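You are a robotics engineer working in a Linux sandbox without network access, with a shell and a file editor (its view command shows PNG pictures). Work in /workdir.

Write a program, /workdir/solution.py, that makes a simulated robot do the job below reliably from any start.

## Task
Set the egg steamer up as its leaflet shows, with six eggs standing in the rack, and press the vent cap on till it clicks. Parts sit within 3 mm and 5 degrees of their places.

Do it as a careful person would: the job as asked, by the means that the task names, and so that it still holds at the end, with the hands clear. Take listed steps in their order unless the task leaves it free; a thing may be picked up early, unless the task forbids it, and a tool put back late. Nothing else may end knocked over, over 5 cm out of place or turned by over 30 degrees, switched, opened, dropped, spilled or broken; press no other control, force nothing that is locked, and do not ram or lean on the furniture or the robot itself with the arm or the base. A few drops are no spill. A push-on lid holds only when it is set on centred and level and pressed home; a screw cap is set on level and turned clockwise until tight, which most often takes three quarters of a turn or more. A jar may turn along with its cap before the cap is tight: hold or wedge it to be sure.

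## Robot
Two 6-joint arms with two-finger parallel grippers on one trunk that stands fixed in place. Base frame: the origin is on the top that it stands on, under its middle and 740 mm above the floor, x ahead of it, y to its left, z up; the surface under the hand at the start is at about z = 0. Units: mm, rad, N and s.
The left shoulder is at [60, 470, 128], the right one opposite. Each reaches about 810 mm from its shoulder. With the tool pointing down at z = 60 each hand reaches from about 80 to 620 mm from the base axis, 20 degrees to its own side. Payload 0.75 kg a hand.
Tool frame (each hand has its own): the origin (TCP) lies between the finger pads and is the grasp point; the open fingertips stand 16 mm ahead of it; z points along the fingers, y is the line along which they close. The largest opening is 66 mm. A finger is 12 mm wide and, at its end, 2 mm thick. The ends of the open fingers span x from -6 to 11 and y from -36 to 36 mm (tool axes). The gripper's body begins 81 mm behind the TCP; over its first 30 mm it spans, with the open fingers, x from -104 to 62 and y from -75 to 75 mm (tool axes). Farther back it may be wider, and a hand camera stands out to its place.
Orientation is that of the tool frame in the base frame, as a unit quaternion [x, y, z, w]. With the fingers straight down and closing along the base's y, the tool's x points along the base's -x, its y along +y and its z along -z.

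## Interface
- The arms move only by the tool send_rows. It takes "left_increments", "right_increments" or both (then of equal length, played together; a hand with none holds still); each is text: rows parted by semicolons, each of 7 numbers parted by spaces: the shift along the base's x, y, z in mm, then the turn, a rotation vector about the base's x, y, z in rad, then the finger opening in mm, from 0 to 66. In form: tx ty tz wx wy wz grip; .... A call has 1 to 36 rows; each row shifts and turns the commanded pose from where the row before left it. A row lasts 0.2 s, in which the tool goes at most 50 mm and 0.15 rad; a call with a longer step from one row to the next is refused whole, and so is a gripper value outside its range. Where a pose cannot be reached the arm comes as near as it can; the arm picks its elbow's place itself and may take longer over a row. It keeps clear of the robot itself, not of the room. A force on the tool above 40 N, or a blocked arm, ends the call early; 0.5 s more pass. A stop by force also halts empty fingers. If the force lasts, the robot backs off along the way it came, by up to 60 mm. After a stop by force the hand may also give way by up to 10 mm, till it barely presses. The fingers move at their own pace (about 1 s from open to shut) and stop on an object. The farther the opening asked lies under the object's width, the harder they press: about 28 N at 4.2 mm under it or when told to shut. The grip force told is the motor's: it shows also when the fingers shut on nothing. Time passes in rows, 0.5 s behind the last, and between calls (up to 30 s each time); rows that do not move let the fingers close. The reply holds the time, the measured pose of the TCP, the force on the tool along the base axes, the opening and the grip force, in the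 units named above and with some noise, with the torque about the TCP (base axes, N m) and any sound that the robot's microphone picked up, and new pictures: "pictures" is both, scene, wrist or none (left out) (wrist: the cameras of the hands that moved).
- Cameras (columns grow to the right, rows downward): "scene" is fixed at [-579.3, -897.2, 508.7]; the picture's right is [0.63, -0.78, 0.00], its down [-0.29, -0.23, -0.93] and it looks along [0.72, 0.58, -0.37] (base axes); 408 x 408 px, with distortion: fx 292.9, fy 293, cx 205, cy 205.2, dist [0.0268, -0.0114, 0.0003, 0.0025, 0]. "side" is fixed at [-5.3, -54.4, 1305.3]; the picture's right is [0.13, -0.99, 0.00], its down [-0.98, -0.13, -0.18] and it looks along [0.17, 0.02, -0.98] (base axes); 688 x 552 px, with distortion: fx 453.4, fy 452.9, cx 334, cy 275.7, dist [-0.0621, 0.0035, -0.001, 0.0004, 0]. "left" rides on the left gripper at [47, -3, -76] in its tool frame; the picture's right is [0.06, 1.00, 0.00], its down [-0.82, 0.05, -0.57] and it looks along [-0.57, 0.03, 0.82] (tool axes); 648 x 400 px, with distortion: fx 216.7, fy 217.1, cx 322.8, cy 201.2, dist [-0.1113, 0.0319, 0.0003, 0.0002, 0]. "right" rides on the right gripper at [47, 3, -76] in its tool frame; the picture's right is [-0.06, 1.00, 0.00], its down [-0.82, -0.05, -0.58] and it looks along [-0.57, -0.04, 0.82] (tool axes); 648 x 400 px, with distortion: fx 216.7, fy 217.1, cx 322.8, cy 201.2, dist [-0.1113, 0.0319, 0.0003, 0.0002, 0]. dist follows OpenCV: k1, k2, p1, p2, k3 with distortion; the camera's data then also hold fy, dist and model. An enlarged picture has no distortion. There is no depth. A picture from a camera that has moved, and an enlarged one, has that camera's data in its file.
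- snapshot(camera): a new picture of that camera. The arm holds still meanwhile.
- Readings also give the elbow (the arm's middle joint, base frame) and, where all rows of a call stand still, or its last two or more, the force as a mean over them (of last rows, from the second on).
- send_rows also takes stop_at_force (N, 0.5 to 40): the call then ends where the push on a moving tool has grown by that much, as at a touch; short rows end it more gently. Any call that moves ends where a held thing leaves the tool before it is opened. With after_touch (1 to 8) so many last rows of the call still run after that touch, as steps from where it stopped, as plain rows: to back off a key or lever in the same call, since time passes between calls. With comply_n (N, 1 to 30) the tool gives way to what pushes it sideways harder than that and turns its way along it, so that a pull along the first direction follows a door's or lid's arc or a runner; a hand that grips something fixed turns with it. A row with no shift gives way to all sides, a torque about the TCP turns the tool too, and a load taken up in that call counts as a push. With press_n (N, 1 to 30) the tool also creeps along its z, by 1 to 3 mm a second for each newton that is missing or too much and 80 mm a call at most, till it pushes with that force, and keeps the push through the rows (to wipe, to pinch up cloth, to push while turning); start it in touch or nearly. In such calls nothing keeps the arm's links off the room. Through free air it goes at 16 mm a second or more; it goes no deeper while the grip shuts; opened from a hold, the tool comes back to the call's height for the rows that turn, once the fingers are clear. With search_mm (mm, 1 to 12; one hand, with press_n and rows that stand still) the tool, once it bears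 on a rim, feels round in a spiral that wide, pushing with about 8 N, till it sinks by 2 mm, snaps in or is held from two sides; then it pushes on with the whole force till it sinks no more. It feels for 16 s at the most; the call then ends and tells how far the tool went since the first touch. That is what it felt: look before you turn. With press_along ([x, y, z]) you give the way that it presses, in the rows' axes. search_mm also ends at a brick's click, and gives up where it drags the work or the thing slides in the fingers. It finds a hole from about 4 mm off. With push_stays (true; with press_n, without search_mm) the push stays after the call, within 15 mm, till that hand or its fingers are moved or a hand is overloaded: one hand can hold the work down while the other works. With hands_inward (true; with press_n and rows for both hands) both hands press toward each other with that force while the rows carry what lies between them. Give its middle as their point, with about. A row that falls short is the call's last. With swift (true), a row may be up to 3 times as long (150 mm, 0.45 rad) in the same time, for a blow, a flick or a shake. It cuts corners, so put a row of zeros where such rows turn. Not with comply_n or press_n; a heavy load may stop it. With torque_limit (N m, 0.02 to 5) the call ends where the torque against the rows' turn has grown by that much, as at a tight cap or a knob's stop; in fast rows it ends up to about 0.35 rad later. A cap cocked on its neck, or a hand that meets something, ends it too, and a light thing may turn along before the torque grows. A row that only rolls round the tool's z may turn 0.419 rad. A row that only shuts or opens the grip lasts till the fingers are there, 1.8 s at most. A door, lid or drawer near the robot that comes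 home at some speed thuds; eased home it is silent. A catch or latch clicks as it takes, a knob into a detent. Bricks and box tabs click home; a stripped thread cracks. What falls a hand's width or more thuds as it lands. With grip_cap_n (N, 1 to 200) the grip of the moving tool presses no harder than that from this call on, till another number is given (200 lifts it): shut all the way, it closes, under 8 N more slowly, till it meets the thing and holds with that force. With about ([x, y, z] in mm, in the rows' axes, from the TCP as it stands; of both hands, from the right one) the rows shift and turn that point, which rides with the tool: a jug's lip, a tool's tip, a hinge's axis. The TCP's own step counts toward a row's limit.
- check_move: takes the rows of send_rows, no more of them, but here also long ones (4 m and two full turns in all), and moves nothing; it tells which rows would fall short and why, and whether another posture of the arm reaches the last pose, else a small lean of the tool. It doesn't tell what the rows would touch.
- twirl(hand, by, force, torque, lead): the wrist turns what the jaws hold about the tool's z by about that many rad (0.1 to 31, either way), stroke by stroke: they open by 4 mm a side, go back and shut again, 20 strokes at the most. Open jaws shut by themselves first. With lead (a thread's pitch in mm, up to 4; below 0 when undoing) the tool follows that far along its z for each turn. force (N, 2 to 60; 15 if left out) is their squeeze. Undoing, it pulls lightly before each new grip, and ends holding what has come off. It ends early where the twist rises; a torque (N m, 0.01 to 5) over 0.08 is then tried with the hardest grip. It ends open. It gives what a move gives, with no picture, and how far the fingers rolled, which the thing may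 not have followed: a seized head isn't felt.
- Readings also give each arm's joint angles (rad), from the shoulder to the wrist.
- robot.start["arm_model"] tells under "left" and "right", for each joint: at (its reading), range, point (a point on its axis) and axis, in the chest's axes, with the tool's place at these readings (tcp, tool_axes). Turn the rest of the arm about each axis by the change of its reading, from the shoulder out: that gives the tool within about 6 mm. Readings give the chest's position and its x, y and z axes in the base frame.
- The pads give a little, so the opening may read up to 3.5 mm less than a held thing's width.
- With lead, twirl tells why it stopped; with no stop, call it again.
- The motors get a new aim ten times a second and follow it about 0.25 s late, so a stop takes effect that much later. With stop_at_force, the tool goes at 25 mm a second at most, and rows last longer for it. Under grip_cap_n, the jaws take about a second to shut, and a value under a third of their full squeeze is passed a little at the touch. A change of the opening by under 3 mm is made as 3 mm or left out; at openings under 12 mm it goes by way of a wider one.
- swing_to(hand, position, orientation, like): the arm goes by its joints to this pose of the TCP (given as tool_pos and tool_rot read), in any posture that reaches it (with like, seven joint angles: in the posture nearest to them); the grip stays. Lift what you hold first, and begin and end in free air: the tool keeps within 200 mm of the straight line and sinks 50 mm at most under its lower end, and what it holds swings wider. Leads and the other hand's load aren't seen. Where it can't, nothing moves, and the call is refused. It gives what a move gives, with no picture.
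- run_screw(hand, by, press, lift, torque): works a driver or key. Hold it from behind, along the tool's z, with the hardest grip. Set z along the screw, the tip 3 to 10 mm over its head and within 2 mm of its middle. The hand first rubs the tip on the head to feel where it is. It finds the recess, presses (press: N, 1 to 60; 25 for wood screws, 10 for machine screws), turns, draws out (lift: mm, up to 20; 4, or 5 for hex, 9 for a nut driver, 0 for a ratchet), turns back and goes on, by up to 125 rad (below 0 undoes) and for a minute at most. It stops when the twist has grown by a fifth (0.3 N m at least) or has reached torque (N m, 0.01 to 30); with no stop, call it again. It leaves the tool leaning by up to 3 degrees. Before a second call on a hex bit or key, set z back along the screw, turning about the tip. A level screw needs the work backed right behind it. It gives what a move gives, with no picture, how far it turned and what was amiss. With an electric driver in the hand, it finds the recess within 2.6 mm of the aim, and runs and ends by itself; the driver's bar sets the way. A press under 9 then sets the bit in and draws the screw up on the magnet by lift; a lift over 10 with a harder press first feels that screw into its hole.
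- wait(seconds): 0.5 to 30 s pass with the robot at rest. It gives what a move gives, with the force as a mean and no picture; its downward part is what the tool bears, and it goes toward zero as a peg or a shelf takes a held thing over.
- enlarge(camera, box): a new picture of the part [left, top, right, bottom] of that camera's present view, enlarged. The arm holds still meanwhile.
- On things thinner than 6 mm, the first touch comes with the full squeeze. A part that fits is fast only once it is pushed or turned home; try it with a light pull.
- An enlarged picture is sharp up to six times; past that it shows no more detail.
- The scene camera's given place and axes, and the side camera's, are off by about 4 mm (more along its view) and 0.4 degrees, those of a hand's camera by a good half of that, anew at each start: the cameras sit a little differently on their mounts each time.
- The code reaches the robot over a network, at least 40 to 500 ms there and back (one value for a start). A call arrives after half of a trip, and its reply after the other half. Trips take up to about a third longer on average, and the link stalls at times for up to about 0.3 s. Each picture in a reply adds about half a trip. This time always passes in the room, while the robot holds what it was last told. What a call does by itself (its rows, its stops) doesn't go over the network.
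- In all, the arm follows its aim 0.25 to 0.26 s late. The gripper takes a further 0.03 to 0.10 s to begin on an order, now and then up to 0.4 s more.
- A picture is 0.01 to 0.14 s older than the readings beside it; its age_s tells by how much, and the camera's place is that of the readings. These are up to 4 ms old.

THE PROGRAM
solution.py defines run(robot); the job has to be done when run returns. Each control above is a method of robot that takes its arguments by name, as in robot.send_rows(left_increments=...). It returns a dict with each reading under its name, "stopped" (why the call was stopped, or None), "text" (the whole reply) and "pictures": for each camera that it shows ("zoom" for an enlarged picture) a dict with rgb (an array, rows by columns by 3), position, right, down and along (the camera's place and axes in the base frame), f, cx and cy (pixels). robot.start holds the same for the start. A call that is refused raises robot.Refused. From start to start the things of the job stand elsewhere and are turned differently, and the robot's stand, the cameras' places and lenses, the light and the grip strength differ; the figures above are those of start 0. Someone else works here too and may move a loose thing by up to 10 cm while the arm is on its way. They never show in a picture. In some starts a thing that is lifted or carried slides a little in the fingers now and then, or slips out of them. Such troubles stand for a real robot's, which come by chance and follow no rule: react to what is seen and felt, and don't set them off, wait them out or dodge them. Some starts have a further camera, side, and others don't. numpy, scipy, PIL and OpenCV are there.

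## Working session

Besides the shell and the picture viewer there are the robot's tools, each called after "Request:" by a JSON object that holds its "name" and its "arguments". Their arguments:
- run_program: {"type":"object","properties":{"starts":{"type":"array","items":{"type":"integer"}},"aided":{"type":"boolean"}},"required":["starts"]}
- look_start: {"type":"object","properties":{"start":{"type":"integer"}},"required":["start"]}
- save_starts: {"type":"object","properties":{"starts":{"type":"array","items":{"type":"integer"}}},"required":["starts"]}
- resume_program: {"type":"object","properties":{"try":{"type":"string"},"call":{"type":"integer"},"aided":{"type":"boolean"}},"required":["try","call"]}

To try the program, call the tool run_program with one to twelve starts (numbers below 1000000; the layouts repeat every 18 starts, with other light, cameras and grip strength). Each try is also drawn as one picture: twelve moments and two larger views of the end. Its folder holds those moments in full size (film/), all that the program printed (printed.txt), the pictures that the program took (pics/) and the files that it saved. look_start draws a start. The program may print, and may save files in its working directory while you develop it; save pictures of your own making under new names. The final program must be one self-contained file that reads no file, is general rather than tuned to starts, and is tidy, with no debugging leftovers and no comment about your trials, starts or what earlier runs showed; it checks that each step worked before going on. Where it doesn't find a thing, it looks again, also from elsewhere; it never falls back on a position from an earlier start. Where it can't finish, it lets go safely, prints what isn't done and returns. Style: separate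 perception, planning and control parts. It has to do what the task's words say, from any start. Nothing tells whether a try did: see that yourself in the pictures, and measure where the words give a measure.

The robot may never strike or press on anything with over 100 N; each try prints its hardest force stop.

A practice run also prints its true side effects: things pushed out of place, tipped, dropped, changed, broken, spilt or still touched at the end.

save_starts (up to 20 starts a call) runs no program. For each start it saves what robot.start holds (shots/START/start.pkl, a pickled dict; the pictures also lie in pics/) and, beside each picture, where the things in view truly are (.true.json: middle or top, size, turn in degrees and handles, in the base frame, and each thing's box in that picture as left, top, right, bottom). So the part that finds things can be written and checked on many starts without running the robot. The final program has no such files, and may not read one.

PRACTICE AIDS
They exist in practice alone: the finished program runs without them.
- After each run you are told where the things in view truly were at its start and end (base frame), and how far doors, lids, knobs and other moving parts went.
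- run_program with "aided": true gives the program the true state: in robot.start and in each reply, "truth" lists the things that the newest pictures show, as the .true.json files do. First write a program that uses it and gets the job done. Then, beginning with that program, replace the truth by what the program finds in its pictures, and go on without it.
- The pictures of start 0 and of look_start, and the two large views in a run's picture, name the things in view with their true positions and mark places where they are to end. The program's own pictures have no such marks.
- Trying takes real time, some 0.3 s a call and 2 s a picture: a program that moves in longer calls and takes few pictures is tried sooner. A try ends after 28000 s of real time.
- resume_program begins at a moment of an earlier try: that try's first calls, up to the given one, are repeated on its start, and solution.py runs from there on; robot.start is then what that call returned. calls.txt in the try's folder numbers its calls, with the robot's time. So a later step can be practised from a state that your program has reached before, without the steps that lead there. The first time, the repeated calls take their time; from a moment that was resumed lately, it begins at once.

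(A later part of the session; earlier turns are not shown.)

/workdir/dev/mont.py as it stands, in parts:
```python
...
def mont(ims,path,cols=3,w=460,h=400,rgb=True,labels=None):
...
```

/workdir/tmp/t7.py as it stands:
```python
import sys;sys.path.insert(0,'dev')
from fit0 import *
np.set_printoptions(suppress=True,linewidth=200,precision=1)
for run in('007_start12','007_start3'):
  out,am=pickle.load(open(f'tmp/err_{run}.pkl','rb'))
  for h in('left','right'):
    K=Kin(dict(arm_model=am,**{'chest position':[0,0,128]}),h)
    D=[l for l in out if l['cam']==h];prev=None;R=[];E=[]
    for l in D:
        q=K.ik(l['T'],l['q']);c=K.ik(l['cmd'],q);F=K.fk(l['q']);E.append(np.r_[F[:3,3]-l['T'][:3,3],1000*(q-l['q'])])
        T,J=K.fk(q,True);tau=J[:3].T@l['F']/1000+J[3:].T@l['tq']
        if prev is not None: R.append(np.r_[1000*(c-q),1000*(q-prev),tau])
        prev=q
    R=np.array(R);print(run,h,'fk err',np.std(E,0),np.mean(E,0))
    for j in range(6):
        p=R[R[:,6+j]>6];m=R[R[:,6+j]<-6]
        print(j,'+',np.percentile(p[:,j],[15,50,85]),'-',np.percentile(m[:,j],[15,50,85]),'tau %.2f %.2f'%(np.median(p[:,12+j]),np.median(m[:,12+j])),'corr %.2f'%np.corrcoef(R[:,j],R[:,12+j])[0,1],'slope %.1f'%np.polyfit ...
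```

View /workdir/tmp/m0.png

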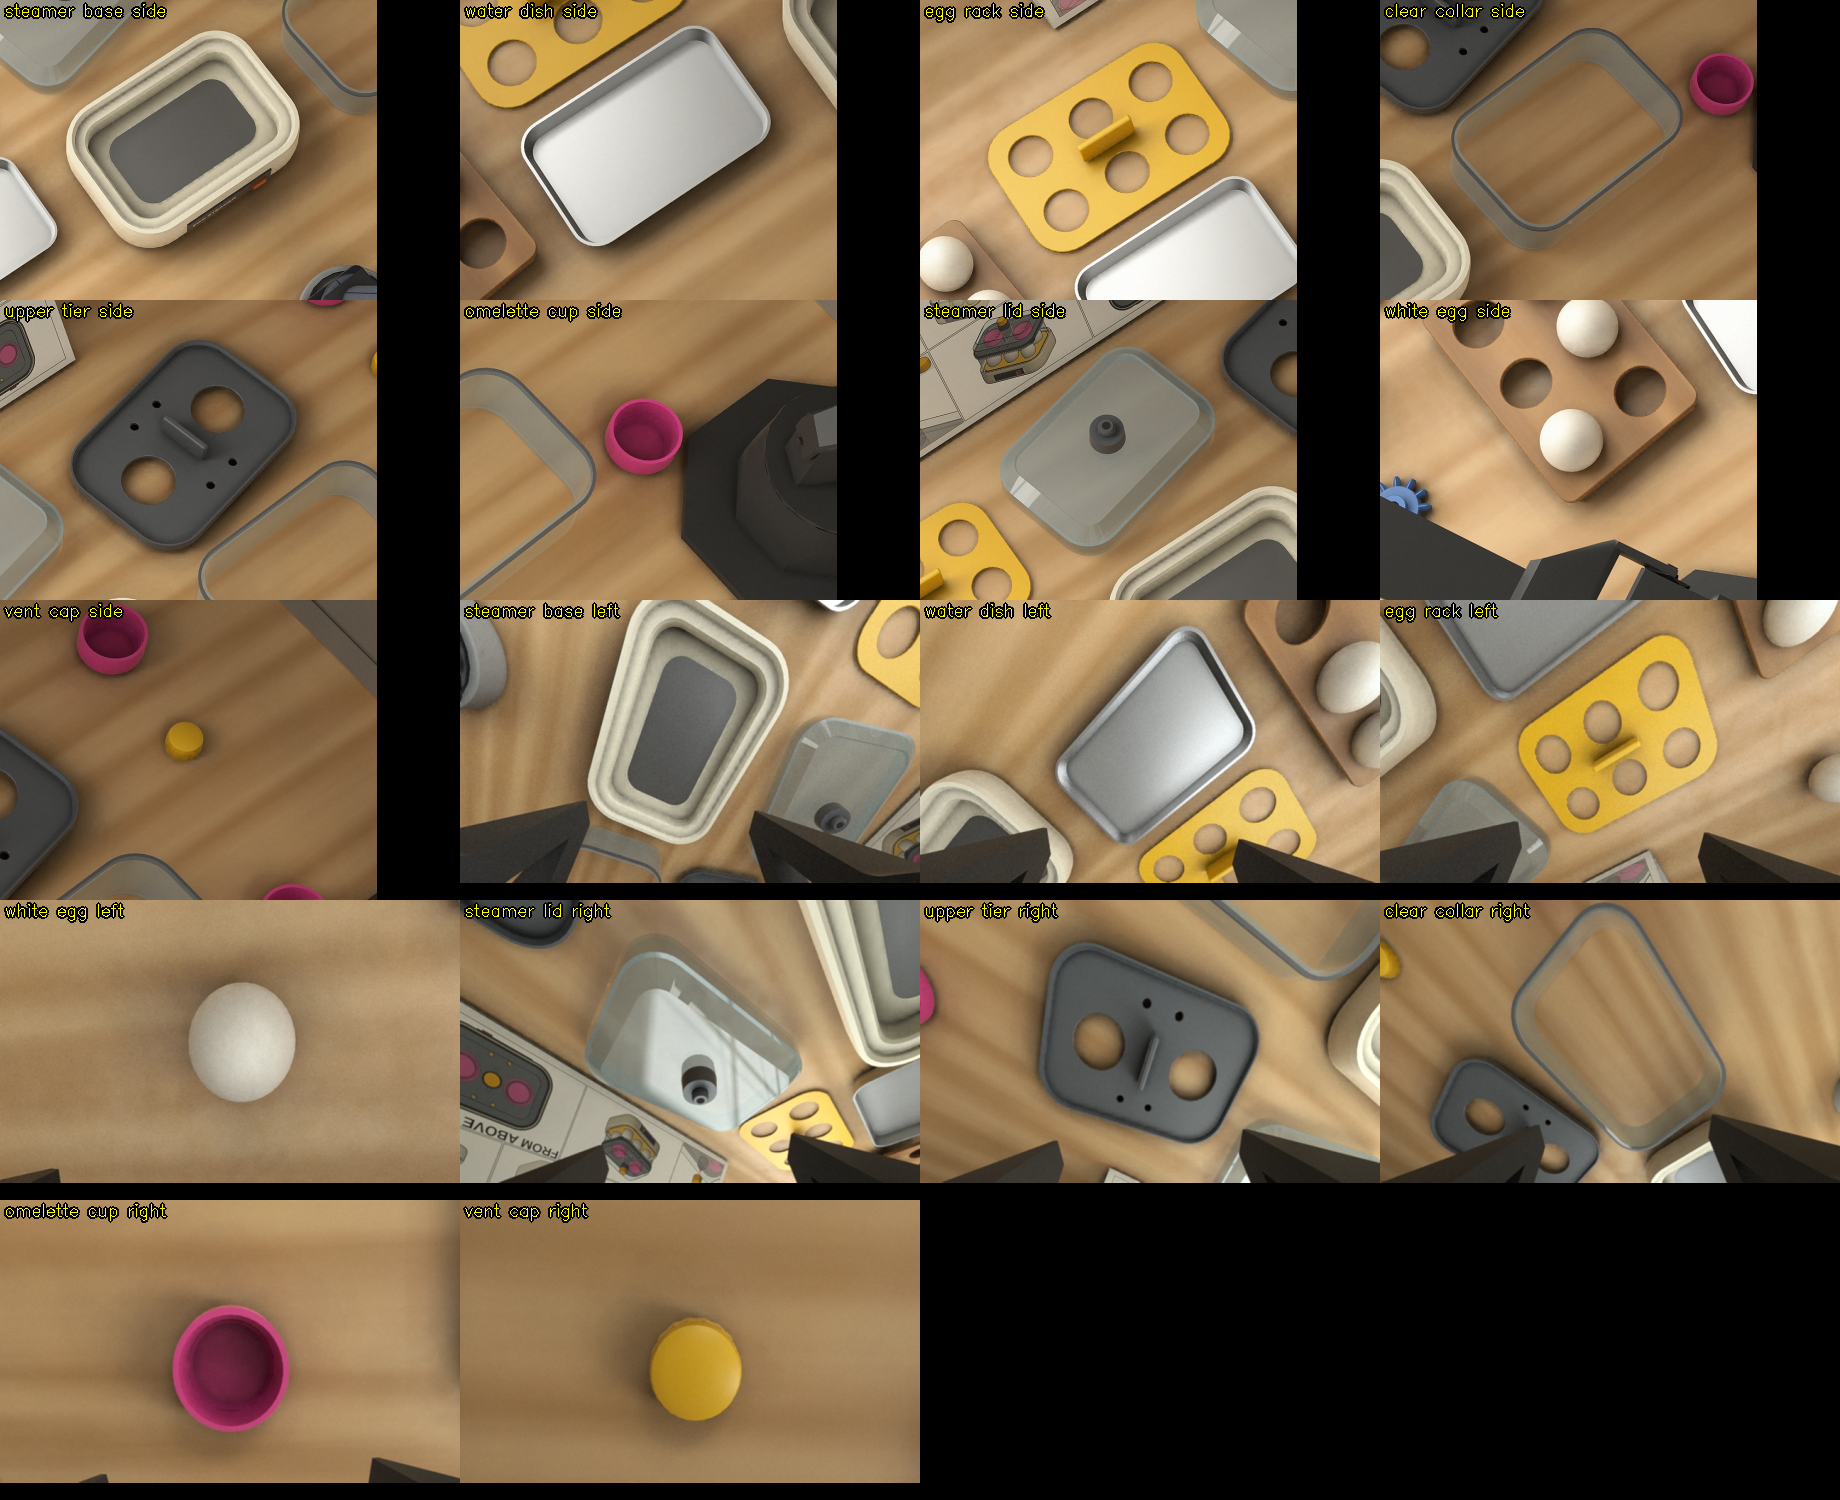

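```bash
cd /workdir; python3 tmp/t7.py; cat > tmp/v2.py <<'E'
import sys;sys.path.insert(0,'dev')
from fit0 import *;from mont import *
log,P=pickle.load(open('runs/009_start3/log.pkl','rb'))
ims=[p[1]['rgb'] for p in P]
for n in('074','076','077'): ims.append(cv2.imread(f'runs/004_start1/pics/{n}_left.png')[...,::-1])
ims.append(pickle.load(open('shots/3/start.pkl','rb'))['pictures']['left']['rgb'])
ims=[(255*(i/255.)**.55).astype(np.uint8) for i in ims]
mont(ims,'tmp/m0.png',2,900,500)
E
python3 tmp/v2.py
```

```text
007_start12 left fk err [0.2 0.2 0.3 0.6 1.  1.3 0.8 1.2 1.2] [-0.  -0.1 -0.1 -0.3 -0.3  0.2  0.1 -0.  -0. ]
0 + [-3.4  4.2  8.2] - [-1.3  4.1  6. ] tau -0.10 0.00 corr 0.16 slope 3.3
1 + [-2.4  7.7 17.2] - [-20.1 -14.7   2.4] tau 0.70 -0.01 corr 0.11 slope 2.4
2 + [ 5.1 11.2 17.7] - [-13.3  -6.9  20.8] tau -2.77 2.66 corr -0.40 slope -2.5
3 + [-19.1 -14.6  -3.6] - [-17.2 -10.8  12.1] tau 0.07 0.06 corr -0.12 slope -10.6
4 + [-42.9  -7.3  -1.7] - [-29.8 -14.1  -8.9] tau 1.50 -1.59 corr 0.21 slope 1.9
5 + [ 3.1  9.1 12.4] - [-0.1  5.   8.4] tau -0.01 0.02 corr 0.23 slope 42.7
007_start12 right fk err [0.2 0.3 0.4 0.6 1.  1.3 1.  1.4 1. ] [-0.1  0.  -0.   0.   0.3 -0.5 -0.4  0.3 -0.1]
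0 + [-3.3  6.5  8. ] - [2.3 6.5 8.6] tau -0.14 0.03 corr 0.08 slope 1.2
1 + [-4.1  8.1 15.8] - [-29.5 -16.7  -3.8] tau 1.07 -0.01 corr 0.27 slope 4.8
2 + [-15.2   1.3   7. ] - [-41.7 -16.4  -6.3] tau -2.21 3.14 corr -0.56 slope -3.9
3 + [-20.5 -13.8  -4.2] - [-16.7 -13.6   8. ] tau -0.03 0.04 corr 0.21 slope 11.6
4 + [-22.    5.8  17. ] - [-18.3  -2.8  11.6] tau 2.05 -1.17 corr 0.32 slope 3.1
5 + [ 1.2  8.3 13.1] - [2.1 5.8 9.2] tau -0.01 0.02 corr -0.16 slope -48.0
007_start3 left fk err [0.3 0.2 0.4 0.6 1.  1.3 0.9 1.3 1.3] [ 0.   0.1  0.   0.   0.3 -0.3  0.3  0.4  0.1]
0 + [-0.7  6.4  9.5] - [0.7 3.3 6.8] tau -0.11 -0.13 corr -0.04 slope -0.6
1 + [-11.1   7.2  14.8] - [-23.1 -18.3  -3.8] tau 0.92 0.16 corr 0.17 slope 3.0
2 + [-2.1  8.9 13.5] - [-14.6  -5.5  25.5] tau -2.51 2.71 corr -0.33 slope -1.9
3 + [-17.9 -12.8  -3.4] - [-20.8 -11.3   9.8] tau 0.02 0.05 corr 0.30 slope 18.5
4 + [-32.8  -2.8   1.6] - [-26.9 -10.1  -1.9] tau 1.66 -1.64 corr 0.19 slope 1.7
5 + [ 3.1  6.9 11.9] - [-2.9  4.6  6.7] tau -0.01 -0.00 corr -0.11 slope -21.5
007_start3 right fk err [0.3 0.2 0.3 0.8 0.9 1.2 0.9 1.2 1.2] [ 0.1 -0.1 -0.1  0.3 -0.3  0.2  0.2 -0.3  0.2]
0 + [-4.5  8.3 11.6] - [ 3.8  5.6 13.6] tau -0.07 0.15 corr 0.36 slope 6.4
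1 + [-7.7  2.1 12.4] - [-27.1 -17.4  -2.9] tau 1.14 -0.04 corr 0.16 slope 2.8
2 + [ 2.5  6.  17.3] - [-19.1  -7.8   4.8] tau -2.16 2.97 corr -0.41 slope -2.9
3 + [-22.6 -16.5  -7.8] - [-14.  -10.6  16.4] tau 0.04 0.05 corr 0.12 slope 7.7
4 + [-29.   -5.5   2. ] - [-23.7  -8.6  -3.3] tau 1.90 -1.12 corr 0.18 slope 1.9
5 + [-0.2  6.7 11.4] - [-3.6  3.6  8.7] tau -0.03 0.01 corr -0.19 slope -47.5
```

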